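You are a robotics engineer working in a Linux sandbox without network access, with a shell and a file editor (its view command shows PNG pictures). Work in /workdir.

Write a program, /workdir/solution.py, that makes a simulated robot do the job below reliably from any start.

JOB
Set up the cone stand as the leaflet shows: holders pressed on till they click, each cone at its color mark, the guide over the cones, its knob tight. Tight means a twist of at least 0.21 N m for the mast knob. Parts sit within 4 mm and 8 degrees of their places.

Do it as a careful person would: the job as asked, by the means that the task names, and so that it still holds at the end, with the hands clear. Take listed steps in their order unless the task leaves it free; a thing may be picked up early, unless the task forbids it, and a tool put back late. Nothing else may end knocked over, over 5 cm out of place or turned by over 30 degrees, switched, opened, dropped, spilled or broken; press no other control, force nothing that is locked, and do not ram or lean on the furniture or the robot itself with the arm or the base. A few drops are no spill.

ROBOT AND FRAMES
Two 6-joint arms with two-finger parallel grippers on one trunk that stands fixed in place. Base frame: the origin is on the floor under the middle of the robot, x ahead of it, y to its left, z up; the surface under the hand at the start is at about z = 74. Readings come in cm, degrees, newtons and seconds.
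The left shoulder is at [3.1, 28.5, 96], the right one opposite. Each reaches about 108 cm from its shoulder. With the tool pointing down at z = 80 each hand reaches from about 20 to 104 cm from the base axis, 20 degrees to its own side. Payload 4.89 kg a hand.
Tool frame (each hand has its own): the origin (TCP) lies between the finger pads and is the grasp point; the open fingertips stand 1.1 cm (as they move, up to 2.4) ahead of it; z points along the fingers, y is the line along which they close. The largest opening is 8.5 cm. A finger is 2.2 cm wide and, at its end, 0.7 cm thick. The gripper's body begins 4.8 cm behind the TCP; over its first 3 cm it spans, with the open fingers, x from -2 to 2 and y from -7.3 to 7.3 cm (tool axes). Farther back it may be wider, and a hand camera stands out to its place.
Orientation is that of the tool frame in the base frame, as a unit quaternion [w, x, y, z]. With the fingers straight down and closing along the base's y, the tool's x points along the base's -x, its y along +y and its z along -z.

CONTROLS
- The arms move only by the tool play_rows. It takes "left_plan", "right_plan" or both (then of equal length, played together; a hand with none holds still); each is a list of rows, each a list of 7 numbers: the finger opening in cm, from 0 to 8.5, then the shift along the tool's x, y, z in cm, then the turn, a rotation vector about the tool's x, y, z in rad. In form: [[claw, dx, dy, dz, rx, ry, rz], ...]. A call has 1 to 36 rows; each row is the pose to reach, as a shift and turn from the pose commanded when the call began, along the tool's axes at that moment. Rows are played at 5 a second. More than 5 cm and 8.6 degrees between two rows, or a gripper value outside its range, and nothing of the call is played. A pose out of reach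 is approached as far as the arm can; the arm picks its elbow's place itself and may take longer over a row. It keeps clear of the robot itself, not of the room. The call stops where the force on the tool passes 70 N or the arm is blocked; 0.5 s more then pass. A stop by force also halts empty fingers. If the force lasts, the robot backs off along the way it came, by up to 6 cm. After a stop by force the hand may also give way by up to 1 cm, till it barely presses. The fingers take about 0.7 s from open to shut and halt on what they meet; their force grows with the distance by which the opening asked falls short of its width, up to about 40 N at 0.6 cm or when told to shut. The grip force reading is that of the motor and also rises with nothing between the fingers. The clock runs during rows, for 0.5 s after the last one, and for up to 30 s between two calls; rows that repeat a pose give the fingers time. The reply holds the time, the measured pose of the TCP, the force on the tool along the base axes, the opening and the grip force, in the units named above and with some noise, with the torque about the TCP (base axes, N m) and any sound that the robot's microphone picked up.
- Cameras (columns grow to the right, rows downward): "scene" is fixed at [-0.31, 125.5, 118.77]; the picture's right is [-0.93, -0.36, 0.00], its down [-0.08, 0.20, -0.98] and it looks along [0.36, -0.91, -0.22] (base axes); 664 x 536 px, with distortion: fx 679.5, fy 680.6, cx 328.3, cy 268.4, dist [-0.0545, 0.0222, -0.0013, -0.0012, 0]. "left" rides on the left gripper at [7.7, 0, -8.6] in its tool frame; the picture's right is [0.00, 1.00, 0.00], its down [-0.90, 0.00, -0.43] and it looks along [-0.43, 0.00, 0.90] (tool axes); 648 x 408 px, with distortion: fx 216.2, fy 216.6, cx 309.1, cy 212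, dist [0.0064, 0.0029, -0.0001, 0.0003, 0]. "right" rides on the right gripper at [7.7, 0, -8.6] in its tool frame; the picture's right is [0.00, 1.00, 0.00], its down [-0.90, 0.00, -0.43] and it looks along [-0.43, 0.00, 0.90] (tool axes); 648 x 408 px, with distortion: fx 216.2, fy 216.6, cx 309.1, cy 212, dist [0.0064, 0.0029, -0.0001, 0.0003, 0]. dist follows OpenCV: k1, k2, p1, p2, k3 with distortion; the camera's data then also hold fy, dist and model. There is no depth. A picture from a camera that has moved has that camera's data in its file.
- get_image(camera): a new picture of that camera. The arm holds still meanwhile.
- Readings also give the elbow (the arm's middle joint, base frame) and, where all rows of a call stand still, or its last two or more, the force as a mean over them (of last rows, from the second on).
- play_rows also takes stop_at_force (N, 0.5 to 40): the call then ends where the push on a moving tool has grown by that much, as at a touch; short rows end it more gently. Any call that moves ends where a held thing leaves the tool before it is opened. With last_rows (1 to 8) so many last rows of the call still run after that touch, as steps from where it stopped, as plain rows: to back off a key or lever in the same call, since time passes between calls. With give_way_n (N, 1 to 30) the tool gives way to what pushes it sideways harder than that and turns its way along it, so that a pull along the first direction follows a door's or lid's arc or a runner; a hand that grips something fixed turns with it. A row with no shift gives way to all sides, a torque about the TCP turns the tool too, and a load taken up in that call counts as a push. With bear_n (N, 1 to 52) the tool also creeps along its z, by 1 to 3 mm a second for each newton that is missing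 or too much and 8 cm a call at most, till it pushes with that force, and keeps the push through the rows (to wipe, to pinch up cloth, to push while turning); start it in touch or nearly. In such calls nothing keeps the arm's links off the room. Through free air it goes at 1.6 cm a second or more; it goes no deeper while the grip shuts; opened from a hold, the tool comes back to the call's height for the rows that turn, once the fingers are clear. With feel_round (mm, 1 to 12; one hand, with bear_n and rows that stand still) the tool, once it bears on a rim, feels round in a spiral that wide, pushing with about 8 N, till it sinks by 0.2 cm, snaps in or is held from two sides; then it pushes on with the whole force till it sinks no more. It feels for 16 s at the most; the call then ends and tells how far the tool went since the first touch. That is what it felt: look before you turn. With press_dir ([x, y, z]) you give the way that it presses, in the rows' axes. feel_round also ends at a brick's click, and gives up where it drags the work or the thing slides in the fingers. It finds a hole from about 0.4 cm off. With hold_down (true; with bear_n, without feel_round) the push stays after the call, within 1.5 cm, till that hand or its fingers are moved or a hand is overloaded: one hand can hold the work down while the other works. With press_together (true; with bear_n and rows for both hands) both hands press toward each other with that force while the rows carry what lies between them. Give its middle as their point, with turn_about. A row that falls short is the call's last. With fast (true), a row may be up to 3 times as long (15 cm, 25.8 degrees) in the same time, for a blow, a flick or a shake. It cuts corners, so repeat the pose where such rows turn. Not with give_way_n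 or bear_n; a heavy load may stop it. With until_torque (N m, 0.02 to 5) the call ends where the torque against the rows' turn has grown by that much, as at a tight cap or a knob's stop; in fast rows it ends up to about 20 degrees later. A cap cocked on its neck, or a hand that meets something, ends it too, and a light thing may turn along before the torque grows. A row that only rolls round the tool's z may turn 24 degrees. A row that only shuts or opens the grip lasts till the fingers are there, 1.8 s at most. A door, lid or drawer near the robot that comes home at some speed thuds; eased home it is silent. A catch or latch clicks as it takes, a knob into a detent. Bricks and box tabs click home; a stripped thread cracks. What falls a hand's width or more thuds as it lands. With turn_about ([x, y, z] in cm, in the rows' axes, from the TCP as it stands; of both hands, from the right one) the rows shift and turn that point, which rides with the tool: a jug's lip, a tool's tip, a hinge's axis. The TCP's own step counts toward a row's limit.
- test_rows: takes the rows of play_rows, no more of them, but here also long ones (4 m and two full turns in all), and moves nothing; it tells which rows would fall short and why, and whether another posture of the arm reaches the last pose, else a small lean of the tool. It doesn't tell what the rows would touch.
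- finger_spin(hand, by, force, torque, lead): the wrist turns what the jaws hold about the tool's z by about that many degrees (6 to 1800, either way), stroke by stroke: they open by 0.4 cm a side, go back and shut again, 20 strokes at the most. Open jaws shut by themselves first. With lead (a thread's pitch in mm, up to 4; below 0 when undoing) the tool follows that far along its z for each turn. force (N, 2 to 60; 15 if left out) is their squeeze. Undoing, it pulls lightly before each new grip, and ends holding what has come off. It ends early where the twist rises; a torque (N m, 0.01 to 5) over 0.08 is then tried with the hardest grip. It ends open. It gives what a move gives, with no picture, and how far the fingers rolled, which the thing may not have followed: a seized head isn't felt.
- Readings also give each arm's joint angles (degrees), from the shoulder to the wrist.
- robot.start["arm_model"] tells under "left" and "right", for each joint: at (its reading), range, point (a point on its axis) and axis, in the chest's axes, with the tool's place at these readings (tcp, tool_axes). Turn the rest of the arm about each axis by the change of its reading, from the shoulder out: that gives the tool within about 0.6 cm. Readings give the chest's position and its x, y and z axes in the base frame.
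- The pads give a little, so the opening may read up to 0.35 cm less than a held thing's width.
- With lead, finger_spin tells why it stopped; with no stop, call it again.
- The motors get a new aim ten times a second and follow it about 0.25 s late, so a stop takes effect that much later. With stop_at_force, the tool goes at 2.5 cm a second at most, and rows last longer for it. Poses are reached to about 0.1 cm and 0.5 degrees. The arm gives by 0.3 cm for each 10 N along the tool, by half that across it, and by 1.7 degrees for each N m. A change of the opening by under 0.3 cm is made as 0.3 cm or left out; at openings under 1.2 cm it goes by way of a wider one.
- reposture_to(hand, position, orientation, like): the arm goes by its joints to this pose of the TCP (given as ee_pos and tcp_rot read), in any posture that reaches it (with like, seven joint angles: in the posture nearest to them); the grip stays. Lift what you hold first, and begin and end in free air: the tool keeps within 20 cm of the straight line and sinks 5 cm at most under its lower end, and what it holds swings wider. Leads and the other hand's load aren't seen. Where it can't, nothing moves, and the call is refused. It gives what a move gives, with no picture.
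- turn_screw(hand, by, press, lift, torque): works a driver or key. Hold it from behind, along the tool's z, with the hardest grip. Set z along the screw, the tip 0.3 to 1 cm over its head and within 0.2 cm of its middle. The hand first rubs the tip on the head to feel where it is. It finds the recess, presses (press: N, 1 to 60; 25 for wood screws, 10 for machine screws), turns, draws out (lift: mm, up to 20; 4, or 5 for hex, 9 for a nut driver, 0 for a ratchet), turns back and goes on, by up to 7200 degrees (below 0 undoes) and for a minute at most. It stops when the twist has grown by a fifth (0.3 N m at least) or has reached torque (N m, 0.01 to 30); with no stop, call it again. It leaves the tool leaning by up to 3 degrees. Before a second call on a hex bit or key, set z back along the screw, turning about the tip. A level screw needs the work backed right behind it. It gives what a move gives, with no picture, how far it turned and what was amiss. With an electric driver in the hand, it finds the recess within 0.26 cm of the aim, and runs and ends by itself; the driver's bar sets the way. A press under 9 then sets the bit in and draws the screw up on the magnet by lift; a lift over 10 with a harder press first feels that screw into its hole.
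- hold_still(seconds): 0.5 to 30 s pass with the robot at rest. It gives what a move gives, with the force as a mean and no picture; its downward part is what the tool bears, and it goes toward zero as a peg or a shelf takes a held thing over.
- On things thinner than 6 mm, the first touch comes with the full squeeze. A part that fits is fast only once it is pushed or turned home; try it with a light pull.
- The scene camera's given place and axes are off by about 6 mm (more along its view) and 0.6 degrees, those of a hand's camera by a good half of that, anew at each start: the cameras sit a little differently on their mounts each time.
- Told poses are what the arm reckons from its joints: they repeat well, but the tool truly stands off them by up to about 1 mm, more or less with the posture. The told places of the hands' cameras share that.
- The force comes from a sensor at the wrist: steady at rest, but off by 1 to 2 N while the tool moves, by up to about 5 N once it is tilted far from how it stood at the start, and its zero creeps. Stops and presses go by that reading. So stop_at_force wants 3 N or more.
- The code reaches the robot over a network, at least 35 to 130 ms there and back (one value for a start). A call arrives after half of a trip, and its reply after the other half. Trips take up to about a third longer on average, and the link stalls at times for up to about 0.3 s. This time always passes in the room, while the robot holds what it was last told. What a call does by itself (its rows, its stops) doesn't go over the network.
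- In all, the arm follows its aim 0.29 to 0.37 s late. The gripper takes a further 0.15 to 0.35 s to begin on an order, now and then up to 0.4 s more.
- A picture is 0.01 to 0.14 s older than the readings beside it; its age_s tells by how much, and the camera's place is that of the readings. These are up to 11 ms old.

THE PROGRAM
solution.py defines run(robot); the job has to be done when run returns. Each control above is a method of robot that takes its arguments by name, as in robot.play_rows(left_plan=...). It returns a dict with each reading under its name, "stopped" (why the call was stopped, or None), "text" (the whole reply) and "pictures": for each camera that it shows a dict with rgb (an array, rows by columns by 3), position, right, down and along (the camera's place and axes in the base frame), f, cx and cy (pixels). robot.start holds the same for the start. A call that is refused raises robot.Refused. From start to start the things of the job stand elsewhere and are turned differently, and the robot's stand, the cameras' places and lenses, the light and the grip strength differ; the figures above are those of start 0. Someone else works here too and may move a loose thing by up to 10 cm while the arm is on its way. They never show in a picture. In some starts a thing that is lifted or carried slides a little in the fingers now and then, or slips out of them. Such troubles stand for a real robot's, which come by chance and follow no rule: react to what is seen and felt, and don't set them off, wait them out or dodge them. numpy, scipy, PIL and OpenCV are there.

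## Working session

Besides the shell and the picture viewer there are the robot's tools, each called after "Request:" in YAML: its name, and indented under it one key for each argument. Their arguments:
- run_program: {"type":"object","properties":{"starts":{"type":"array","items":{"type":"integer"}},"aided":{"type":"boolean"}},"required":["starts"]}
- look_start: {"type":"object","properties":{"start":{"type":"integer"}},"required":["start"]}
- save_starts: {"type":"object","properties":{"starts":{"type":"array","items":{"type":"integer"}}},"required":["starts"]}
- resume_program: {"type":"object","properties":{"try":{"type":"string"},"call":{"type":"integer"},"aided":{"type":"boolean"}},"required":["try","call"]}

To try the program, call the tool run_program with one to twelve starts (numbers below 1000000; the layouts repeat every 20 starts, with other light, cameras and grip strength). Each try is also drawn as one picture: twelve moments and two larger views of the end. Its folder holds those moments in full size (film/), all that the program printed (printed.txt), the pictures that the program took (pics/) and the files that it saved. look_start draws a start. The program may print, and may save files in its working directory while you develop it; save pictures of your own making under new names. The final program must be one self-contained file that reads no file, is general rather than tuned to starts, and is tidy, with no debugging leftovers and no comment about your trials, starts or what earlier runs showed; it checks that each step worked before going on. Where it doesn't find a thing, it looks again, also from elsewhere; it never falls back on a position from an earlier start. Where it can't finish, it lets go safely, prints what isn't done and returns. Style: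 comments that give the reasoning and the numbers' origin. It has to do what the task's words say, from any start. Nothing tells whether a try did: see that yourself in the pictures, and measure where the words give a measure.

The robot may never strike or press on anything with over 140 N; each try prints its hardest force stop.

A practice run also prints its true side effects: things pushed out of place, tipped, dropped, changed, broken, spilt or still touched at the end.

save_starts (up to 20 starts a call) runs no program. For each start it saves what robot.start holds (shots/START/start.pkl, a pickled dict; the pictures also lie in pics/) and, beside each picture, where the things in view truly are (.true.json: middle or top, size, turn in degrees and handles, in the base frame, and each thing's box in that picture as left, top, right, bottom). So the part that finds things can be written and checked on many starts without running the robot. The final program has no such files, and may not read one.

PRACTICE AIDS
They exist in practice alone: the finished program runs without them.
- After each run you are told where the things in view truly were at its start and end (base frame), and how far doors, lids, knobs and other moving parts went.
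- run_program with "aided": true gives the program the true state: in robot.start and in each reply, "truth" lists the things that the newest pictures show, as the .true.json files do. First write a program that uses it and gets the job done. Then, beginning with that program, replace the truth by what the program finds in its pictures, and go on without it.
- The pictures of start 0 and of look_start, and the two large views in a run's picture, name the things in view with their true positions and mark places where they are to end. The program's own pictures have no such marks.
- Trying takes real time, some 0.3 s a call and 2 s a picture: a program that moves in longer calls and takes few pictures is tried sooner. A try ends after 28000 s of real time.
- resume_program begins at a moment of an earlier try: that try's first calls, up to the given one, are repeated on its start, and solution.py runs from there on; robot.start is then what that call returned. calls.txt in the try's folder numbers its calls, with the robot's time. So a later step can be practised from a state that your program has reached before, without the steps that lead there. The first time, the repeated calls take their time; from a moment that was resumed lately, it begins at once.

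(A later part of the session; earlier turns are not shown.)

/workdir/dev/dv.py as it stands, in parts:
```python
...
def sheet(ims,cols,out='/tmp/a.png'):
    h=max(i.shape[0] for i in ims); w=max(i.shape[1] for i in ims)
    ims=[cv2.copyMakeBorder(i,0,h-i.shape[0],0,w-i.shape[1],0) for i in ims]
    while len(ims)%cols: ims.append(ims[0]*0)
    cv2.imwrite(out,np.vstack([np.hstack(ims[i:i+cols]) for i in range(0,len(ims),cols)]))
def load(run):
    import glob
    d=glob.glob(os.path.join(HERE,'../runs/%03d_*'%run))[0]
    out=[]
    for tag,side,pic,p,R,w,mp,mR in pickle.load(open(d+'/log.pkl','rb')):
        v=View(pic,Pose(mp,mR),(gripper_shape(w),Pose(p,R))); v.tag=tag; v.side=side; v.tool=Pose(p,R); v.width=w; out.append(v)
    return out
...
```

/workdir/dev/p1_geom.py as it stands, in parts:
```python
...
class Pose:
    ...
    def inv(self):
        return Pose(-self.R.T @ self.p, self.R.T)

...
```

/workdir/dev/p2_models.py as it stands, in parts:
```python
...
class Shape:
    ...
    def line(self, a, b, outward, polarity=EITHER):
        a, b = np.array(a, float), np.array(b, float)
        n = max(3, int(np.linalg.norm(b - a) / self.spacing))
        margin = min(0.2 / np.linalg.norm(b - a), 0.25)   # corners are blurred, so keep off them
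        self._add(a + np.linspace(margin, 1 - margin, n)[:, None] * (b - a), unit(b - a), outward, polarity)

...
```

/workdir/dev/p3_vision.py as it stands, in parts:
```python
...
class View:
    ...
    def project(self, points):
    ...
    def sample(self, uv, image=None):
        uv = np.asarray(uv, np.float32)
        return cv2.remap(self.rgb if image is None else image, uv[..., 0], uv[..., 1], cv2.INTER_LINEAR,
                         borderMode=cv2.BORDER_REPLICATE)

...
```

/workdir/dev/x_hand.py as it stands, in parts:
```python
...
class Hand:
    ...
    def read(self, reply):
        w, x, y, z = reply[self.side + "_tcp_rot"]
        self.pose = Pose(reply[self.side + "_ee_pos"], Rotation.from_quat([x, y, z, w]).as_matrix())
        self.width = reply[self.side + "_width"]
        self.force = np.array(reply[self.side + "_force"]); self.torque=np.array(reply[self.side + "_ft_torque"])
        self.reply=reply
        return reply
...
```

```bash
cd /workdir; cat dev/e4.py; cat dev/e6.py | head -120
```

```text
SH=dict(base=base_shape(),holder=holder_shape(),cone=cone_shape(),mast=mast_shape(),rod=rod_shape(),guide=guide_shape(),knob=knob_shape())
def standing(p,s=1.): return Belief(p,(s,s,0.02,0.05,0.05,4))
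def run(robot):
    try: go(robot)
    finally: pickle.dump(LOG,open('log.pkl','wb'))
def go(robot):
    L,R=Hand(robot,'left'),Hand(robot,'right')
    T=robot.start['truth']
    def tr(n,off=0,z=74.9):
        out=[]
        for t in T:
            if t['name']==n:
                yaw=t['yaw']+90 if n not in('cone holder','thread cone','mast knob') else 0
                out.append(Pose((*t['centre'][:2],z),turn(Z,yaw))@Pose((off,0,0)))
        return out
    base=tr('cone stand base',-1.75)[0]; guide=tr('thread guide',2.9,75.9)[0]
    park={L:Pose((42,45,108),DOWN),R:Pose((42,-45,108),DOWN)}
    R.move(park[R])
    for h in (L,R):
        views=[]
        for yaw,lean,dx in ((0,0,0),(80,0,0),(-80,0,0),(0,25,-3),(0,-20,0)):
            h.move(Pose(guide.p*[1,1,0]+[3+dx,0,93],tool_axes(yaw,lean)),hold=1); views.append(h.look('cal'))
        B=lambda p:Belief(p,(1,1,0.1,0.05,0.05,3))
        h.mount,(g,b)=calibrate(views,[(SH['guide'],B(guide)),(SH['base'],B(base))],Pose())
        print(h.side,h.mount.p,np.degrees(rotvec(h.mount.R)),g.p,b.p,b.yaw)
        h.z0=(g.p[2]-1+b.p[2])/2; h.base=b; h.guide=g
        if h is L: h.move(park[h])
    def take(h,name,pose,height,opening,lean=0,yaw=0):
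        pose=Pose((*pose.p[:2],h.z0+(1 if name=='guide' else 0)),pose.R)
        sh=SH[name]; A=tool_axes(yaw,lean)
        h.opening=opening
        h.move(Pose((*h.pose.p[:2],max(h.pose.p[2],96)),h.pose.R))
        h.move(Pose((*pose.p[:2],max(96,pose.p[2]+height+5)),A))
        h.move(Pose(pose.p+Z*(height+5),A),hold=1); v=h.look(name+' hover')
        pose=fit(sh,standing(pose),[v]); print(name,'hover',pose.p,pose.yaw,agreement(sh,pose,[v]))
        if name in('mast','rod','guide'): A=tool_axes(yaw+pose.yaw,lean)
        h.move(Pose(pose.p+Z*height,A),step=2,hold=1); v=h.look(name+' at')
        p2=fit(sh,standing(pose),[v]); print(name,'at',p2.p,p2.yaw,agreement(sh,p2,[v]),'tcp',h.pose.p)
        h.jaws(0); h.brief('shut')
        grip=h.pose.inv()@p2
        h.by(Z*4,step=1.5); h.brief('lift')
        return grip
    def inhand(h,name,grip,v):
        p=fit(SH[name],Belief(h.pose@grip,(0.3,0.1,0.3,1,3,1),h.pose.R),[v]); g=h.pose.inv()@p
        print('  in hand',g.p-grip.p,'rot',np.degrees(rotvec(g.R@grip.R.T)),agreement(SH[name],p,[v])); return g
    def place(h,name,grip,local,gap,depth,force,safe=96):
        b=h.base
        h.move(Pose((*h.pose.p[:2],safe),h.pose.R))
        tool=(b@Pose(local))@grip.inv()
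        h.move(Pose((*tool.p[:2],max(safe,tool.p[2]+depth+gap)),tool.R))
        h.move(tool.shifted(Z*(depth+gap)),step=2.5,hold=1); v=h.look(name+' over')
        g=inhand(h,name,grip,v)
        b=h.base=fit(SH['base'],standing(b),[v],[(SH[name],h.pose@g)]); print('  base',b.p,b.yaw)
        tool=(b@Pose(local))@grip.inv()
        h.move(tool.shifted(Z*(depth+0.4)),hold=1); h.brief('over'); print('  err',h.pose.p-tool.p, np.degrees(rotvec(h.pose.R@tool.R.T)))
        h.move(tool.shifted(-Z*0.5),step=0.5,stop_at_force=4); h.brief('touch'); print('  above seat',h.pose.p-tool.p)
        h.play([[0,0,0,0,0,0,0]]*10,bear_n=force); h.brief('bear'); print('  above seat',h.pose.p-tool.p)
        h.by(Z*abs(h.force[2])*0.03); h.brief('unload');print('  above seat',h.pose.p-tool.p)
        return tool
    def leave(h,name,opening,seat):
        h.jaws(opening); h.by(Z*5,step=2,hold=1); v=h.look(name+' left')
        p=fit(SH[name],Belief(seat,(.3,.3,.3,2,2,2)),[v]); print('  seated',(seat.inv()@p).p,p.tilt,agreement(SH[name],p,[v]))
    for pose,y in zip(tr('cone holder'),PIN_Y):
        grip=take(R,'holder',pose,3.6,5.5)
        place(R,'holder',grip,(0,y,PLATE_TOP),1,6,25,92)
        leave(R,'holder',5,R.base@Pose((0,y,PLATE_TOP)))
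    R.by(Z*15); R.move(park[R])
    cones=tr('thread cone')
    for k,y in zip((0,1,2,3),PIN_Y):
        grip=take(L,'cone',cones[k],10.0,6.5)
        place(L,'cone',grip,(0,y,PLATE_TOP+FLANGE_TOP),1,5.6,6,100)
        leave(L,'cone',5.5,L.base@Pose((0,y,PLATE_TOP+FLANGE_TOP)))
    L.by(Z*10); L.move(park[L])
    grip=take(R,'mast',tr('lower mast')[0],13,4)
    place(R,'mast',grip,(SOCKET_X,0,PLATE_TOP),1,3,20,100)
    leave(R,'mast',4,R.base@Pose((SOCKET_X,0,PLATE_TOP)))
    grip=take(R,'rod',tr('mast rod')[0],14.8,4)
    z=PLATE_TOP+MAST_TOP-MAST_BORE
    place(R,'rod',grip,(SOCKET_X,0,z),1,3,20,108)
    leave(R,'rod',4,R.base@Pose((SOCKET_X,0,z)))
    R.by(-X*15)
    grip=take(R,'guide',R.guide,2.6,5)
    z+=COLLAR_TOP
    R.by(Z*24)
    place(R,'guide',grip,(SOCKET_X,0,z),1,3.4,8,108)
    leave(R,'guide',5,R.base@Pose((SOCKET_X,0,z)))
    R.by(-X*20-Y*20)
    grip=take(R,'knob',tr('mast knob')[0],2.5,5)
    R.by(Z*26)
    place(R,'knob',grip,(SOCKET_X,0,z+HUB_TOP),1,1.2,5,108)
    for i in range(3):
        R.read(robot.finger_spin(hand='right',by=720,force=20,torque=0.3,lead=1.0)); R.brief('spin')
        R.look('spun')
    R.jaws(6); R.by(Z*5); R.look('end')
SH=dict(base=base_shape(),holder=holder_shape(),cone=cone_shape(),mast=mast_shape(),rod=rod_shape(),guide=guide_shape(),knob=knob_shape())
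def standing(p,s=1.): return Belief(p,(s,s,0.02,0.05,0.05,4))
def run(robot):
    try: go(robot)
    finally: pickle.dump(LOG,open('log.pkl','wb'))
def go(robot):
    L,R=Hand(robot,'left'),Hand(robot,'right')
    T=robot.start['truth']
    def tr(n,off=0,z=74.9):
        out=[]
        for t in T:
            if t['name']==n:
                yaw=t['yaw']+90 if n not in('cone holder','thread cone','mast knob') else 0
                out.append(Pose((*t['centre'][:2],z),turn(Z,yaw))@Pose((off,0,0)))
        return out
    base=tr('cone stand base',-1.75)[0]; guide=tr('thread guide',2.9,75.9)[0]
    park={L:Pose((42,45,108),DOWN),R:Pose((42,-45,108),DOWN)}
    R.move(park[R])
    for h in (L,R):
        views=[]
        for yaw,lean,dx in ((0,0,0),(80,0,0),(-80,0,0),(0,25,-3),(0,-20,0)):
            h.move(Pose(guide.p*[1,1,0]+[3+dx,0,93],tool_axes(yaw,lean)),hold=1); views.append(h.look('cal'))
        B=lambda p:Belief(p,(1,1,0.1,0.05,0.05,3))
        h.mount,(g,b)=calibrate(views,[(SH['guide'],B(guide)),(SH['base'],B(base))],Pose())
        print(h.side,h.mount.p,np.degrees(rotvec(h.mount.R)),g.p,b.p,b.yaw)
        h.z0=(g.p[2]-1+b.p[2])/2; h.base=b; h.guide=g
        if h is L: h.move(park[h])
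    def take(h,name,pose,height,opening,lean=0,yaw=0):
        pose=Pose((*pose.p[:2],h.z0+(1 if name=='guide' else 0)),pose.R)
        sh=SH[name]; A=tool_axes(yaw,lean)
        h.opening=opening
        h.move(Pose((*h.pose.p[:2],max(h.pose.p[2],96)),h.pose.R))
        h.move(Pose((*pose.p[:2],max(96,pose.p[2]+height+5)),A))
        h.move(Pose(pose.p+Z*(height+5),A),hold=1); v=h.look(name+' hover')
        pose=fit(sh,standing(pose),[v]); print(name,'hover',pose.p,pose.yaw,agreement(sh,pose,[v]))
        if name in('mast','rod','guide'): A=tool_axes(yaw+pose.yaw,lean)
        h.move(Pose(pose.p+Z*height,A),step=2,hold=1); v=h.look(name+' at')
        p2=fit(sh,standing(pose),[v]); print(name,'at',p2.p,p2.yaw,agreement(sh,p2,[v]),'tcp',h.pose.p)
        h.jaws(0); h.brief('shut')
        grip=h.pose.inv()@p2
        h.by(Z*4,step=1.5); h.brief('lift')
        return grip
    def inhand(h,name,grip,v):
        p=fit(SH[name],Belief(h.pose@grip,(0.3,0.1,0.3,1,3,1),h.pose.R),[v]); g=h.pose.inv()@p
        print('  in hand',g.p-grip.p,'rot',np.degrees(rotvec(g.R@grip.R.T)),agreement(SH[name],p,[v])); return g
    def place(h,name,grip,local,gap,depth,force,safe=96):
        b=h.base
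        h.move(Pose((*h.pose.p[:2],safe),h.pose.R))
        tool=(b@Pose(local))@grip.inv()
        h.move(Pose((*tool.p[:2],max(safe,tool.p[2]+depth+gap)),tool.R))
        h.move(tool.shifted(Z*(depth+gap)),step=2.5,hold=1); v=h.look(name+' over')
        g=inhand(h,name,grip,v)
        b=h.base=fit(SH['base'],standing(b),[v],[(SH[name],h.pose@g)]); print('  base',b.p,b.yaw)
        tool=(b@Pose(local))@grip.inv()
        h.move(tool.shifted(Z*(depth+0.4)),hold=1); h.brief('over'); print('  err',h.pose.p-tool.p, np.degrees(rotvec(h.pose.R@tool.R.T)))
        h.move(tool.shifted(-Z*0.5),step=0.5,stop_at_force=4); h.brief('touch'); print('  above seat',h.pose.p-tool.p)
        h.play([[0,0,0,0,0,0,0]]*10,bear_n=force); h.brief('bear'); print('  above seat',h.pose.p-tool.p)
        h.by(Z*abs(h.force[2])*0.03); h.brief('unload');print('  above seat',h.pose.p-tool.p)
        return tool
    def leave(h,name,opening,seat):
        h.jaws(opening); h.by(Z*5,step=2,hold=1); v=h.look(name+' left')
        p=fit(SH[name],Belief(seat,(.3,.3,.3,2,2,2)),[v]); print('  seated',(seat.inv()@p).p,p.tilt,agreement(SH[name],p,[v]))

    def fine(h,goal,tip):
        for i in range(3):
            h.move(goal,hold=1)
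            e=(h.pose@tip)-(goal@tip)
            if flat(e)<0.04: break
        return e
    def trial(h,name,grip,seat,depth,offs,force):
        tool=seat@grip.inv()
        h.move(Pose((*h.pose.p[:2],max(tool.p[2]+depth+3,h.pose.p[2])),h.pose.R))
        h.move(Pose((*tool.p[:2],h.pose.p[2]),tool.R))
        for dx,dy,yaw in offs:
            t=Pose(seat.p+[dx,dy,0],turn(Z,yaw)@seat.R)@grip.inv()
            e=fine(h,t.shifted(Z*(depth+0.4)),grip.p)
            h.by(-Z*1.6,step=0.4,stop_at_force=5)
            left=h.pose.p[2]-tool.p[2]-depth
            print(name,(dx,dy,yaw),'err',e[:2],'sunk %.2f'%-left,h.force,bool(h.reply['stopped']))
            if left>-0.7:
                h.play([[0,0,0,0,0,0,0]]*3,bear_n=force,feel_round=4); h.brief('feel')
                print('   sunk %.2f'%-(h.pose.p[2]-tool.p[2]-depth),'at',(h.pose@grip.p)[:2]-seat.p[:2])
            if (dx,dy,yaw)!=offs[-1]:
                h.by(Z*(tool.p[2]+depth+1-h.pose.p[2]),step=1)
        h.move(tool.shifted(-Z*0.3),step=0.5,stop_at_force=12); h.brief('home'); print('  above seat',h.pose.p-tool.p)
        h.by(Z*abs(h.force[2])*0.03)
    def loose(h,name,seat,tag):
        v=h.look(tag); p=fit(SH[name],Belief(seat,(.2,.2,.03,1,1,3)),[v],reaches=(10,8,6,4,3,2,1.5,1.5)); print(tag,(seat.inv()@p).p,np.degrees(rotvec(p.R)),agreement(SH[name],p,[v])); return p
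    grip=take(R,'holder',tr('cone holder')[2],3.6,5.5)
    trial(R,'holder',grip,R.base@Pose((0,PIN_Y[3],PLATE_TOP)),6,[(0,0,0),(0.1,0,0),(0,0.2,0),(-0.3,0,0),(0,0,1)],10)
    R.play([[0,0,0,0,0,0,0]]*15,bear_n=25); R.brief('bear'); R.by(Z*0.75); R.brief('unload'); R.jaws(5); R.by(Z*8)
    grip=take(R,'mast',tr('lower mast')[0],13,4)
    seat=R.base@Pose((SOCKET_X,0,PLATE_TOP))
    trial(R,'mast',grip,seat,3,[(0,0,0),(0.1,0,0),(0,0.1,0),(0,-0.2,0),(-0.25,0,0),(0,0,4),(0,0,0.1)],10)
    R.jaws(4); R.by(Z*5,hold=1); mast=loose(R,'mast',seat,'mast in')
    grip=take(R,'rod',tr('mast rod')[0],14.8,4)
    seat=mast@Pose((0,0,11))
    trial(R,'rod',grip,seat,3,[(0,0,0),(0.1,0,0),(0,0.1,0),(0,-0.2,0),(-0.25,0,0),(0,0,4),(0,0,0.1)],10)
    R.jaws(4); R.by(Z*4,hold=1); rod=loose(R,'rod',seat,'rod in')
    R.by(-X*15)
    grip=take(R,'guide',R.guide,2.6,5)
    R.by(Z*26)
    seat=rod@Pose((0,0,COLLAR_TOP))
    trial(R,'guide',grip,seat,2.1,[(0,0,0),(0.1,0,0),(0,0.1,0),(0,-0.2,0),(-0.25,0,0),(0,0,4),(0,0,0.1)],10)
    R.jaws(5); R.by(Z*4,hold=1); g=loose(R,'guide',seat,'guide in')
```

View /workdir/start0/pics/000_scene.png

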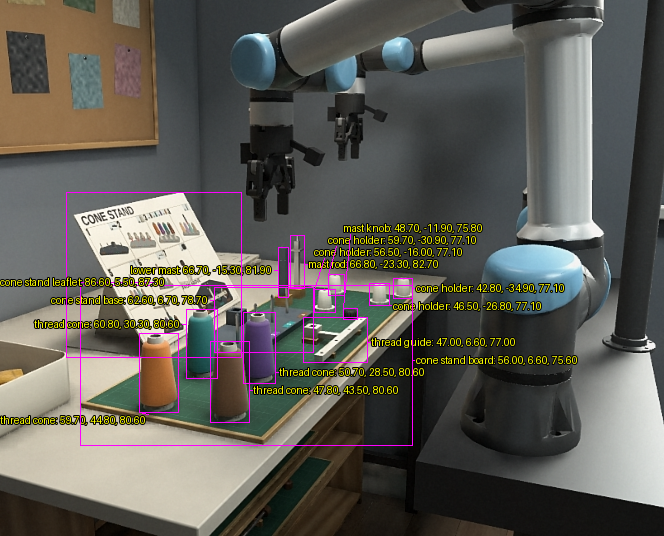

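```bash
cd /workdir; ls runs/007_start0 runs/007_start0/film runs/006_start0; cat dev/e3.py; cat lst.py; cat shots/0/*scene*.true.json 2>/dev/null | head -50; ls shots/0 shots/0/pics
```

```text
runs/006_start0:
calls.txt
film
film.png
pics
printed.txt
solution.py
views.pkl

runs/007_start0:
calls.txt
film
film.png
log.pkl
pics
printed.txt
solution.py

runs/007_start0/film:
00_0s.png
01_25s.png
02_52s.png
03_74s.png
04_97s.png
05_122s.png
06_148s.png
07_184s.png
08_230s.png
09_289s.png
10_357s.png
11_546s.png
def run(robot):
    L=Arm(robot,'left'); A=Arm(robot,'right')
    out=[]
    def shot(a,name):
        r=a.pic(); out.append((name,a.side,r['pictures'][a.side],a.p.copy(),a.R.copy()))
    for yaw in (0,60,120,-60,-120):
        L.go([54,6.6,92],rz(yaw)@DOWN,hold=2); shot(L,'L%d'%yaw)
    L.go([54,6.6,92],DOWN)
    for yaw in (0,70,-70,-140):
        L.go([63,6.6,88],rz(yaw)@DOWN,hold=2); shot(L,'Lb%d'%yaw)
    for yaw in (-70,0,70):
        L.go([49,6.6,83],rz(yaw)@DOWN,hold=2); shot(L,'Lg%d'%yaw)
    L.go([52,6.6,92],ry(-30)@DOWN,hold=2); shot(L,'Lt1')
    L.go([56,6.6,88],ry(-50)@DOWN,hold=2); shot(L,'Lt2')
    L.go([56,6.6,94],ry(25)@DOWN,hold=2); shot(L,'Lt3')
    L.go([52,20,98],DOWN)
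    for yaw in (0,70,-70):
        L.go([50.7,28.5,92],rz(yaw)@DOWN,hold=2); shot(L,'Lc%d'%yaw)
    L.go([45,28.5,95],ry(-30)@DOWN,hold=2); shot(L,'Lct')
    L.go([50,40,105],DOWN)
    A.go([54,-10,100],DOWN)
    for yaw in (0,60,120,-60,-120):
        A.go([52,-4,92],rz(yaw)@DOWN,hold=2); shot(A,'R%d'%yaw)
    A.go([52,-4,92],DOWN)
    A.go([50,-4,92],ry(-30)@DOWN,hold=2); shot(A,'Rt1')
    A.go([54,-4,94],ry(25)@DOWN,hold=2); shot(A,'Rt3')
    for yaw in (0,70,-50):
        A.go([56.5,-16,85],rz(yaw)@DOWN,hold=2); shot(A,'Rh%d'%yaw)
    A.go([49,-12,86],DOWN)
    for yaw in (0,70):
        A.go([48.7,-11.9,81],rz(yaw)@DOWN,hold=2); shot(A,'Rk%d'%yaw)
    A.go([55,-19,96],DOWN)
    for yaw in (0,70,-70):
        A.go([66.7,-19.3,95],rz(yaw)@DOWN,hold=2); shot(A,'Rm%d'%yaw)
    A.go([63,-19.3,96],ry(-30)@DOWN,hold=2); shot(A,'Rmt')
    A.go([61,-19.3,93],ry(-55)@DOWN,hold=2); shot(A,'Rmt2')
    A.go([50,-30,100],DOWN)
    pickle.dump(out,open('views.pkl','wb'))
import json,pickle,sys
for s in range(20):
    th={}
    for c in ['scene','left','right']:
        for t in json.load(open(f'shots/{s}/pics/000_{c}.true.json'))['things']:
            th[(t['name'],tuple(t['centre']))]=t
    d=pickle.load(open(f'shots/{s}/start.pkl','rb'))
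    print('==',s,d['left_ee_pos'],d['right_ee_pos'],d['pictures']['scene']['position'],d['pictures']['left']['f'],d['pictures']['left']['rgb'].shape,d['pictures']['right']['f'], d['chest position'])
    for k in sorted(th):
        t=th[k]; print('  ',t['name'],t['centre'],t['size'],t['yaw'],t['tilt'],t['foot_top_z'])
shots/0:
pics
start.pkl

shots/0/pics:
000_left.json
000_left.png
000_left.true.json
000_right.json
000_right.png
000_right.true.json
000_scene.json
000_scene.png
000_scene.true.json
```

```bash
cd /workdir; python3 lst.py | grep '==' ; python3 lst.py | sed -n 1,24p; cat shots/0/pics/000_left.true.json | head -c 1500; cat runs/007_start0/printed.txt | cut -c1-230 | tail -60
```

```text
== 0 [53.11, 18.02, 102.26] [58.9, -37.72, 109.32] [ -0.31 125.5  118.77] 216.2 (408, 648, 3) 216.2 [0.01, -0.01, 96.02]
== 1 [67.92, 19.66, 102.49] [64.86, -39.3, 108.0] [ -1.36 135.05 177.45] 216.2 (408, 648, 3) 216.2 [0.0, -0.0, 96.01]
== 2 [55.73, 26.35, 109.63] [52.5, -19.65, 104.32] [ 41.99  84.62 154.65] 216.2 (408, 648, 3) 216.2 [-0.0, -0.0, 95.98]
== 3 [53.93, 15.3, 100.32] [52.85, -41.2, 104.48] [ 28.17 -15.65 183.37] 216.2 (408, 648, 3) 216.2 [0.0, 0.01, 95.99]
== 4 [59.57, 30.46, 105.9] [58.9, -23.14, 106.48] [1.4000e-01 7.1030e+01 1.5276e+02] 216.2 (408, 648, 3) 216.2 [-0.01, -0.0, 96.02]
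== 5 [64.91, 32.28, 101.91] [68.27, -21.3, 99.81] [ 30.14 -38.59 165.6 ] 216.2 (408, 648, 3) 216.2 [0.01, -0.01, 95.99]
== 6 [63.14, 15.2, 107.7] [58.52, -40.48, 106.46] [ 31.86 -10.07 183.91] 216.2 (408, 648, 3) 216.2 [-0.01, -0.02, 96.0]
== 7 [61.86, 20.72, 101.64] [55.96, -20.31, 109.65] [ -5.1   87.64 227.14] 216.2 (408, 648, 3) 216.2 [-0.0, -0.0, 96.0]
== 8 [54.89, 11.42, 109.12] [66.95, -38.76, 103.42] [ 16.92  81.04 123.52] 216.2 (408, 648, 3) 216.2 [0.01, 0.01, 95.99]
== 9 [55.33, 8.88, 103.51] [49.24, -26.76, 110.09] [ 22.48  66.94 143.04] 216.2 (408, 648, 3) 216.2 [0.0, 0.0, 96.02]
== 10 [55.22, 9.64, 101.96] [67.1, -34.87, 101.76] [ 21.21 115.53 111.77] 216.2 (408, 648, 3) 216.2 [0.03, 0.0, 96.0]
== 11 [52.42, 19.59, 102.08] [67.06, -34.3, 109.24] [ 41.69  21.13 182.59] 216.2 (408, 648, 3) 216.2 [-0.01, -0.01, 96.0]
== 12 [53.39, 17.01, 101.68] [60.45, -29.41, 109.74] [-43.41 116.37 189.24] 216.2 (408, 648, 3) 216.2 [0.01, 0.01, 95.99]
== 13 [58.97, 22.9, 104.56] [57.18, -18.78, 107.54] [-1.1000e-01  6.3280e+01  1.4273e+02] 216.2 (408, 648, 3) 216.2 [0.0, -0.01, 95.99]
== 14 [55.9, 4.08, 105.6] [46.1, -37.85, 103.75] [-10.65  87.55 153.98] 216.2 (408, 648, 3) 216.2 [-0.01, 0.01, 96.0]
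== 15 [56.1, 21.37, 105.78] [65.78, -37.29, 107.6] [ 32.33  82.05 140.  ] 216.2 (408, 648, 3) 216.2 [-0.01, -0.0, 96.01]
== 16 [64.58, 21.28, 107.62] [59.96, -33.47, 99.45] [ 15.45  73.2  144.54] 216.2 (408, 648, 3) 216.2 [0.01, -0.01, 96.01]
== 17 [57.79, 18.76, 108.5] [60.26, -27.07, 106.91] [-23.53  92.8  158.97] 216.2 (408, 648, 3) 216.2 [-0.01, 0.01, 96.0]
== 18 [66.94, 29.82, 104.15] [52.7, -19.2, 103.31] [ 48.52  15.82 187.88] 216.2 (408, 648, 3) 216.2 [0.0, 0.0, 96.01]
== 19 [60.58, 13.56, 102.89] [54.73, -41.16, 103.71] [ -9.86  81.45 155.66] 216.2 (408, 648, 3) 216.2 [0.01, 0.0, 96.01]
== 0 [53.11, 18.02, 102.26] [58.9, -37.72, 109.32] [ -0.31 125.5  118.77] 216.2 (408, 648, 3) 216.2 [0.01, -0.01, 96.02]
   cone holder [42.8, -34.9, 77.1] [4.8, 4.6, 4.5] 17.0 0 [74.9, 79.4]
   cone holder [46.5, -26.8, 77.1] [4.8, 4.6, 4.5] 90.0 0 [74.9, 79.4]
   cone holder [56.5, -16.0, 77.1] [4.8, 4.6, 4.5] 45.0 0 [74.9, 79.4]
   cone holder [59.7, -30.9, 77.1] [4.8, 4.6, 4.5] 136.0 0 [74.9, 79.4]
   cone stand base [62.6, 6.7, 78.7] [31.0, 13.5, 7.6] -90.0 0 [74.9, 82.5]
   cone stand board [56.0, 6.6, 75.6] [84.0, 32.0, 3.3] -90.0 0 [74.0, 77.3]
   cone stand leaflet [86.6, 5.5, 87.3] [42.0, 19.3, 26.5] -85.0 0 [74.0, 100.5]
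   lower mast [66.7, -15.3, 81.9] [1.8, 1.8, 14.0] -90.0 0 [74.9, 88.9]
   mast knob [48.7, -11.9, 75.8] [3.0, 2.9, 1.8] 90.0 0 [74.9, 76.7]
   mast rod [66.8, -23.3, 82.7] [2.6, 2.6, 15.6] -90.0 0 [74.9, 90.4]
   thread cone [47.8, 43.5, 80.6] [5.7, 5.4, 11.4] 114.0 0 [74.9, 86.3]
   thread cone [50.7, 28.5, 80.6] [5.7, 5.4, 11.4] 177.0 0 [74.9, 86.3]
   thread cone [59.7, 44.8, 80.6] [5.7, 5.4, 11.4] 145.0 0 [74.9, 86.3]
   thread cone [60.8, 30.3, 80.6] [5.7, 5.4, 11.4] 144.0 0 [74.9, 86.3]
   thread guide [47.0, 6.6, 77.0] [25.6, 8.6, 2.2] -90.0 0 [75.9, 78.1]
== 1 [67.92, 19.66, 102.49] [64.86, -39.3, 108.0] [ -1.36 135.05 177.45] 216.2 (408, 648, 3) 216.2 [0.0, -0.0, 96.01]
   cone holder [41.4, -35.0, 77.1] [4.8, 4.6, 4.5] -106.0 0 [74.9, 79.4]
   cone holder [42.0, -26.4, 77.1] [4.8, 4.6, 4.5] -31.0 0 [74.9, 79.4]
   cone holder [54.1, -29.0, 77.1] [4.8, 4.6, 4.5] -93.0 0 [74.9, 79.4]
   cone holder [61.9, -41.1, 76.9] [4.8, 4.6, 4.5] -57.0 20 [73.7, 80.2]
   cone stand base [62.9, 1.8, 78.7] [31.0, 13.5, 7.6] -90.0 0 [74.9, 82.5]
   cone stand board [56.3, 1.9, 75.6] [84.0, 32.0, 3.3] -90.0 0 [74.0, 77.3]
   cone stand leaflet [87.7, 7.7, 87.3] [42.0, 19.3, 26.5] -101.0 0 [74.0, 100.5]
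{"time_s": 0.0, "things": [{"name": "cone stand base", "centre": [62.6, 6.7, 78.7], "size": [31.0, 13.5, 7.6], "yaw": -90.0, "tilt": 0, "foot_top_z": [74.9, 82.5], "box": [149, 178, 331, 256]}, {"name": "thread cone", "centre": [59.7, 44.8, 80.6], "size": [5.7, 5.4, 11.4], "yaw": 145.0, "tilt": 0, "foot_top_z": [74.9, 86.3], "box": [441, 185, 516, 237]}, {"name": "thread cone", "centre": [50.7, 28.5, 80.6], "size": [5.7, 5.4, 11.4], "yaw": 177.0, "tilt": 0, "foot_top_z": [74.9, 86.3], "box": [355, 130, 409, 177]}, {"name": "thread cone", "centre": [60.8, 30.3, 80.6], "size": [5.7, 5.4, 11.4], "yaw": 144.0, "tilt": 0, "foot_top_z": [74.9, 86.3], "box": [360, 192, 407, 244]}, {"name": "thread cone", "centre": [47.8, 43.5, 80.6], "size": [5.7, 5.4, 11.4], "yaw": 114.0, "tilt": 0, "foot_top_z": [74.9, 86.3], "box": [452, 107, 550, 153]}, {"name": "lower mast", "centre": [66.7, -15.3, 81.9], "size": [1.8, 1.8, 14.0], "yaw": -90.0, "tilt": 0, "foot_top_z": [74.9, 88.9], "box": [50, 235, 133, 292]}, {"name": "mast rod", "centre": [66.8, -23.3, 82.7], "size": [2.6, 2.6, 15.6], "yaw": -90.0, "tilt": 0, "foot_top_z": [74.9, 90.4], "box": [-22, 237, 87, 299]}, {"name": "thread guide", "centre": [47.0, 6.6, 77.0], "size": [25.6, 8.6, 2.2], "yaw": -90.0, "tilt": 0, "foot_top_z": [75.9, 78.1], "box": [130, 89, 316, 155]}, {"name": "cone holder", "centre": [46.5, -26.8, 77.1], "size": [4.8, 4.6, 4.5], "yaw": 90.0, "tilt": 0, "foot_top_z": [74.9, 79.4], "box": [-33, 99, 29, 136]}, {"name": "  shut: t=278.6 p=[ 66.8  -15.36  87.94] f=[-0.3  0.1  0.1] tq=[-0.05 -0.05  0.  ] w=1.8 ff=39.8 []
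  lift: t=280.0 p=[ 66.87 -15.33  91.94] f=[ 0.2 -0.3 -1.3] tq=[0.03 0.05 0.  ] w=1.8 ff=40.3 []
  in hand [ 0.11  -0.037 -0.001] rot [-0.115  0.596 -0.053] 0.8965903871332251
  base [60.944  6.633 74.945] 0.3032933726051117
  over: t=286.3 p=[67.2   6.6  92.95] f=[ 0.3 -0.2 -0.8] tq=[0.01 0.05 0.01] w=1.8 ff=39.8 []
  err [-0.002 -0.019  3.424] [-0.142 -0.333 -0.138]
  touch: t=288.8 p=[67.23  6.68 89.52] f=[ 0.5 -0.1  0.6] tq=[ 0.09 -0.08  0.02] w=1.8 ff=39.7 ["stopped in row 8 (right hand): the force on the tool changed by as much as was asked; the commanded pose now lies on the row's line, 
  above seat [ 0.028  0.061 -0.006]
  bear: t=291.6 p=[67.25  6.71 89.51] f=[-1.2 -1.2 18.9] tq=[-0.09  0.18  0.02] w=1.8 ff=39.8 []
  above seat [ 0.048  0.091 -0.016]
  unload: t=292.6 p=[67.22  6.66 89.52] f=[0.4 0.2 9.8] tq=[ 0.06 -0.04  0.01] w=1.8 ff=39.6 []
  above seat [ 0.018  0.041 -0.006]
  seated [-0.229 -0.025 -0.168] 1.0799144351188845 0.7873436991773035
rod hover [ 66.908 -23.325  74.966] 0.36338086486491045 0.7213360943868229
rod at [ 66.877 -23.316  74.964] 0.40751580030846357 0.7628361706502177 tcp [ 66.89 -23.31  89.79]
  shut: t=304.9 p=[ 66.89 -23.31  89.79] f=[0.2 0.3 0.2] tq=[-0.02  0.05  0.01] w=1.2 ff=39.7 []
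  lift: t=306.2 p=[ 66.92 -23.29  93.73] f=[ 0.2 -0.3 -1.4] tq=[ 0.02  0.05 -0.01] w=1.2 ff=39.7 []
  in hand [-0.066 -0.037 -0.036] rot [ 0.142 -0.29   0.011] 0.7819057174731148
  base [60.946  6.605 74.941] 0.35188034166003074
  over: t=312.7 p=[ 67.35   6.67 105.79] f=[ 0.2 -0.3 -0.5] tq=[0.03 0.02 0.01] w=1.2 ff=39.5 []
  err [-0.003  0.022  3.422] [-0.003  0.015 -0.403]
  touch: t=315.2 p=[ 67.39   6.64 102.39] f=[-0.1 -0.1  0.8] tq=[0.06 0.05 0.01] w=1.2 ff=39.7 ["stopped in row 8 (right hand): the force on the tool changed by as much as was asked; the commanded pose now lies on the row's line, 
  above seat [ 0.037 -0.008  0.022]
  bear: t=318.0 p=[ 67.39   6.71 102.37] f=[-0.6 -0.7 20.1] tq=[-0.06  0.24  0.  ] w=1.2 ff=40.2 []
  above seat [0.037 0.062 0.002]
  unload: t=318.9 p=[ 67.43   6.63 102.38] f=[-0.4 -0.2  9.4] tq=[0.05 0.17 0.  ] w=1.2 ff=39.9 []
  above seat [ 0.077 -0.018  0.012]
  seated [-0.093  0.049  0.004] 0.2837766781598643 0.5900550349937481
guide hover [50.072  6.544 75.969] 0.4257468488050303 0.8713096097661789
guide at [50.1    6.558 75.979] 0.49724315928240265 0.6670965243038738 tcp [50.05  6.46 78.53]
  shut: t=332.6 p=[50.05  6.46 78.55] f=[ 0.  -0.3  0.1] tq=[ 0.05 -0.02  0.01] w=2.81 ff=40.0 []
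  lift: t=334.0 p=[50.06  6.47 82.53] f=[-0.2 -0.3 -1.5] tq=[ 0.03 -0.03 -0.01] w=2.81 ff=39.4 []
  in hand [ 0.037 -0.101  0.029] rot [-0.031  0.379  0.423] 0.6120863896971241
  base [61.052  6.646 74.939] 0.46186592890129213
  over: t=341.4 p=[ 67.42   6.59 106.04] f=[-0.1 -0.2 -0.7] tq=[ 0.01 -0.01  0.  ] w=2.81 ff=40.0 []
  err [ 0.024 -0.007  3.779] [-0.095  0.16   0.149]
  touch: t=343.1 p=[ 67.44   6.61 104.38] f=[ 0.4 -0.2  1.5] tq=[0.01 0.06 0.  ] w=2.81 ff=39.7 ["stopped in row 6 (right hand): the force on the tool changed by as much as was asked; the commanded pose now lies on the row's line,
  above seat [0.044 0.013 2.119]
  bear: t=345.9 p=[ 67.43   6.62 104.37] f=[ 0.2 -0.4  7.1] tq=[0.04 0.1  0.  ] w=2.81 ff=39.7 []
  above seat [0.034 0.023 2.109]
  unload: t=346.9 p=[ 67.42   6.62 104.37] f=[ 0.3 -0.2  3.9] tq=[0.   0.07 0.  ] w=2.81 ff=39.7 []
  above seat [0.024 0.023 2.109]
  seated [ 0.034 -0.021 -0.03 ] 0.5885492607026409 0.11749848016316362
knob hover [ 48.777 -11.978  74.965] -0.0004966994829274457 0.5667296976485642
knob at [ 48.802 -11.952  74.965] 0.00029413211484904754 0.3374939921383855 tcp [ 48.76 -11.96  77.49]
  shut: t=361.0 p=[ 48.75 -11.95  77.49] f=[ 0.4 -0.2  0. ] tq=[0.01 0.06 0.02] w=3.0 ff=39.4 []
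  lift: t=362.4 p=[ 48.75 -11.96  81.44] f=[ 0.1  0.  -0.9] tq=[-0.02  0.03  0.  ] w=3.0 ff=40.4 []
  in hand [ 0.033 -0.033 -0.127] rot [-0.096 -0.765 -0.001] 0.5009027065129799
  base [61.006  6.595 74.931] 0.5424035909524308
  over: t=370.2 p=[ 67.4    6.67 106.02] f=[ 0.3  0.1 -0.3] tq=[-0.02  0.05  0.01] w=3.0 ff=40.1 []
  err [0.051 0.019 1.612] [-0.355 -0.336  0.03 ]
  touch: t=371.7 p=[ 67.3    6.62 105.07] f=[0.3 0.1 1.2] tq=[-0.02  0.12  0.01] w=3.0 ff=40.6 ["stopped in row 5 (right hand): the force on the tool changed by as much as was asked; the commanded pose now lies on the row's line, 
  above seat [-0.049 -0.031  0.662]
  bear: t=374.5 p=[ 67.37   6.67 105.06] f=[ 0.1 -0.3  3.9] tq=[0.04 0.04 0.01] w=3.0 ff=39.9 []
  above seat [0.021 0.019 0.652]
  unload: t=375.5 p=[ 67.31   6.66 105.06] f=[ 0.2 -0.3  2.2] tq=[ 0.05 -0.01  0.  ] w=3.0 ff=39.4 []
  above seat [-0.039  0.009  0.652]
  spin: t=430.5 p=[ 67.28   6.72 104.96] f=[ 0.6 -0.1 -0.3] tq=[0.  0.1 0. ] w=4.49 ff=0.0 ['fingers rolled: 720.0', 'strokes: 6']
  spin: t=485.9 p=[ 66.95   6.8  104.93] f=[ 0.  -0.3 -0.4] tq=[0.02 0.02 0.  ] w=4.49 ff=0.0 ['fingers rolled: 720.0', 'strokes: 6']
  spin: t=542.8 p=[ 66.91   6.88 104.91] f=[ 0.2 -0.1  0.2] tq=[-0.02  0.03  0.  ] w=4.44 ff=0.0 ['fingers rolled: 720.0', 'strokes: 6']
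```

```bash
cd /workdir; python3 -c "
import cv2,numpy as np
ims=[]
for s in (1,6,12,18):
    row=[cv2.imread(f'shots/{s}/pics/000_{c}.png') for c in ('left','right')]
    row=[cv2.resize(r,(648,int(648*r.shape[0]/r.shape[1]))) for r in row]
    ims.append(np.hstack(row))
cv2.imwrite('/tmp/a.png',np.vstack(ims))
"
```

```text
(no output)
```

View /tmp/a.png

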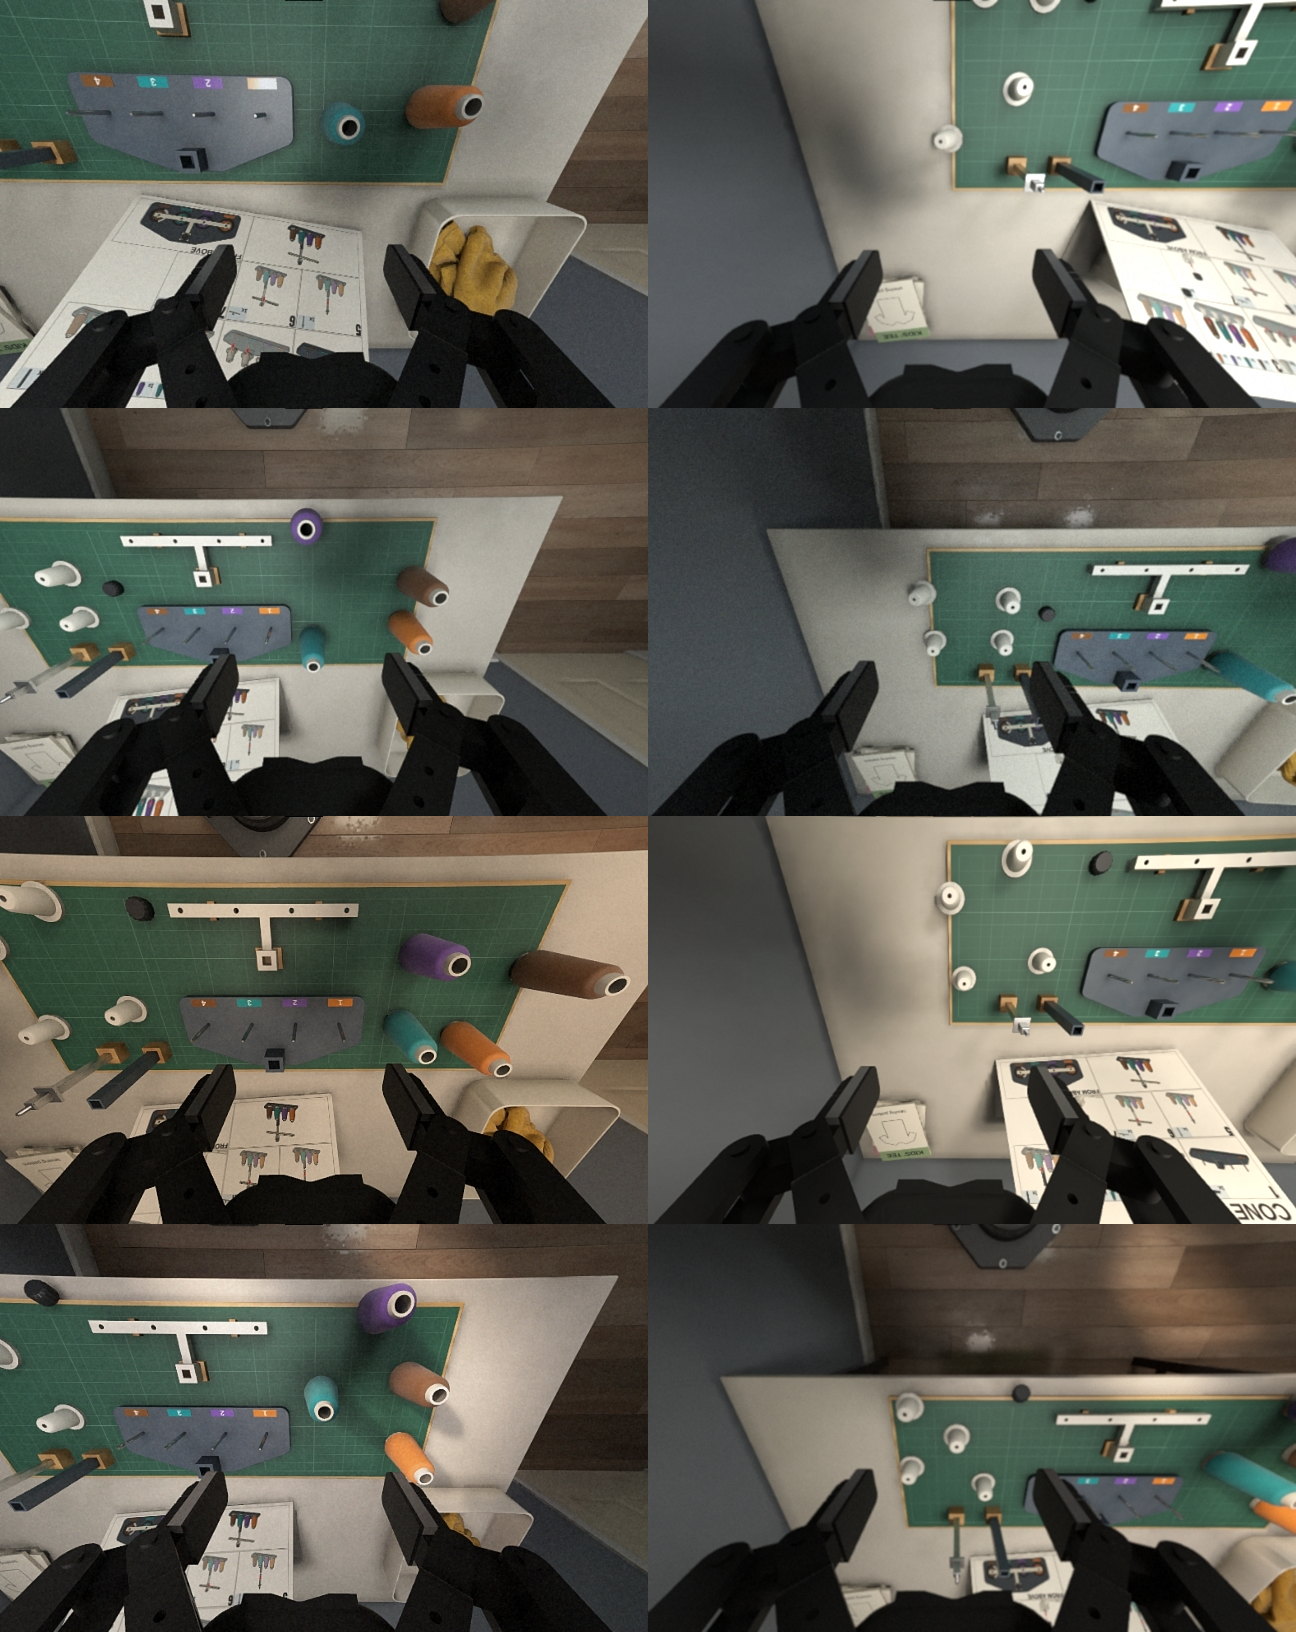

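```bash
cd /workdir/dev; cat > m4.py <<'EOF'
exec(open('dv.py').read())
V=load(7)
print([ (i,v.tag,v.side) for i,v in enumerate(V)][:14])
mL=V[[i for i,v in enumerate(V) if v.side=='left'][-1]]; mR=V[-1]
mount={'left':mL.told.inv()@mL.camera,'right':mR.told.inv()@mR.camera}
ims=[]
for i in (4,9):
    v=V[i]; v.camera=v.told@mount[v.side]
    xs=np.arange(36,78,0.07); ys=np.arange(53,-40,-0.07)
    P=np.stack([*np.meshgrid(xs[::-1],ys,indexing='ij'),np.full((len(xs),len(ys)),74.93)],-1)
    im=v.sample(v.project(P))[:,:,::-1].astype(np.uint8).copy()
    for x in (40,72):
        r=int((78-x)/0.07); cv2.line(im,(0,r),(100,r),(0,0,255),1); cv2.line(im,(600,r),(700,r),(0,0,255),1)
    for y in (48.6,-35.4):
        c=int((53-y)/0.07); cv2.line(im,(c,250),(c,350),(0,0,255),1)
    ims.append(im)
sheet(ims,1)
EOF
python3 m4.py
```

```text
[(0, 'cal', 'left'), (1, 'cal', 'left'), (2, 'cal', 'left'), (3, 'cal', 'left'), (4, 'cal', 'left'), (5, 'cal', 'right'), (6, 'cal', 'right'), (7, 'cal', 'right'), (8, 'cal', 'right'), (9, 'cal', 'right'), (10, 'holder hover', 'right'), (11, 'holder at', 'right'), (12, 'holder over', 'right'), (13, 'holder left', 'right')]
```

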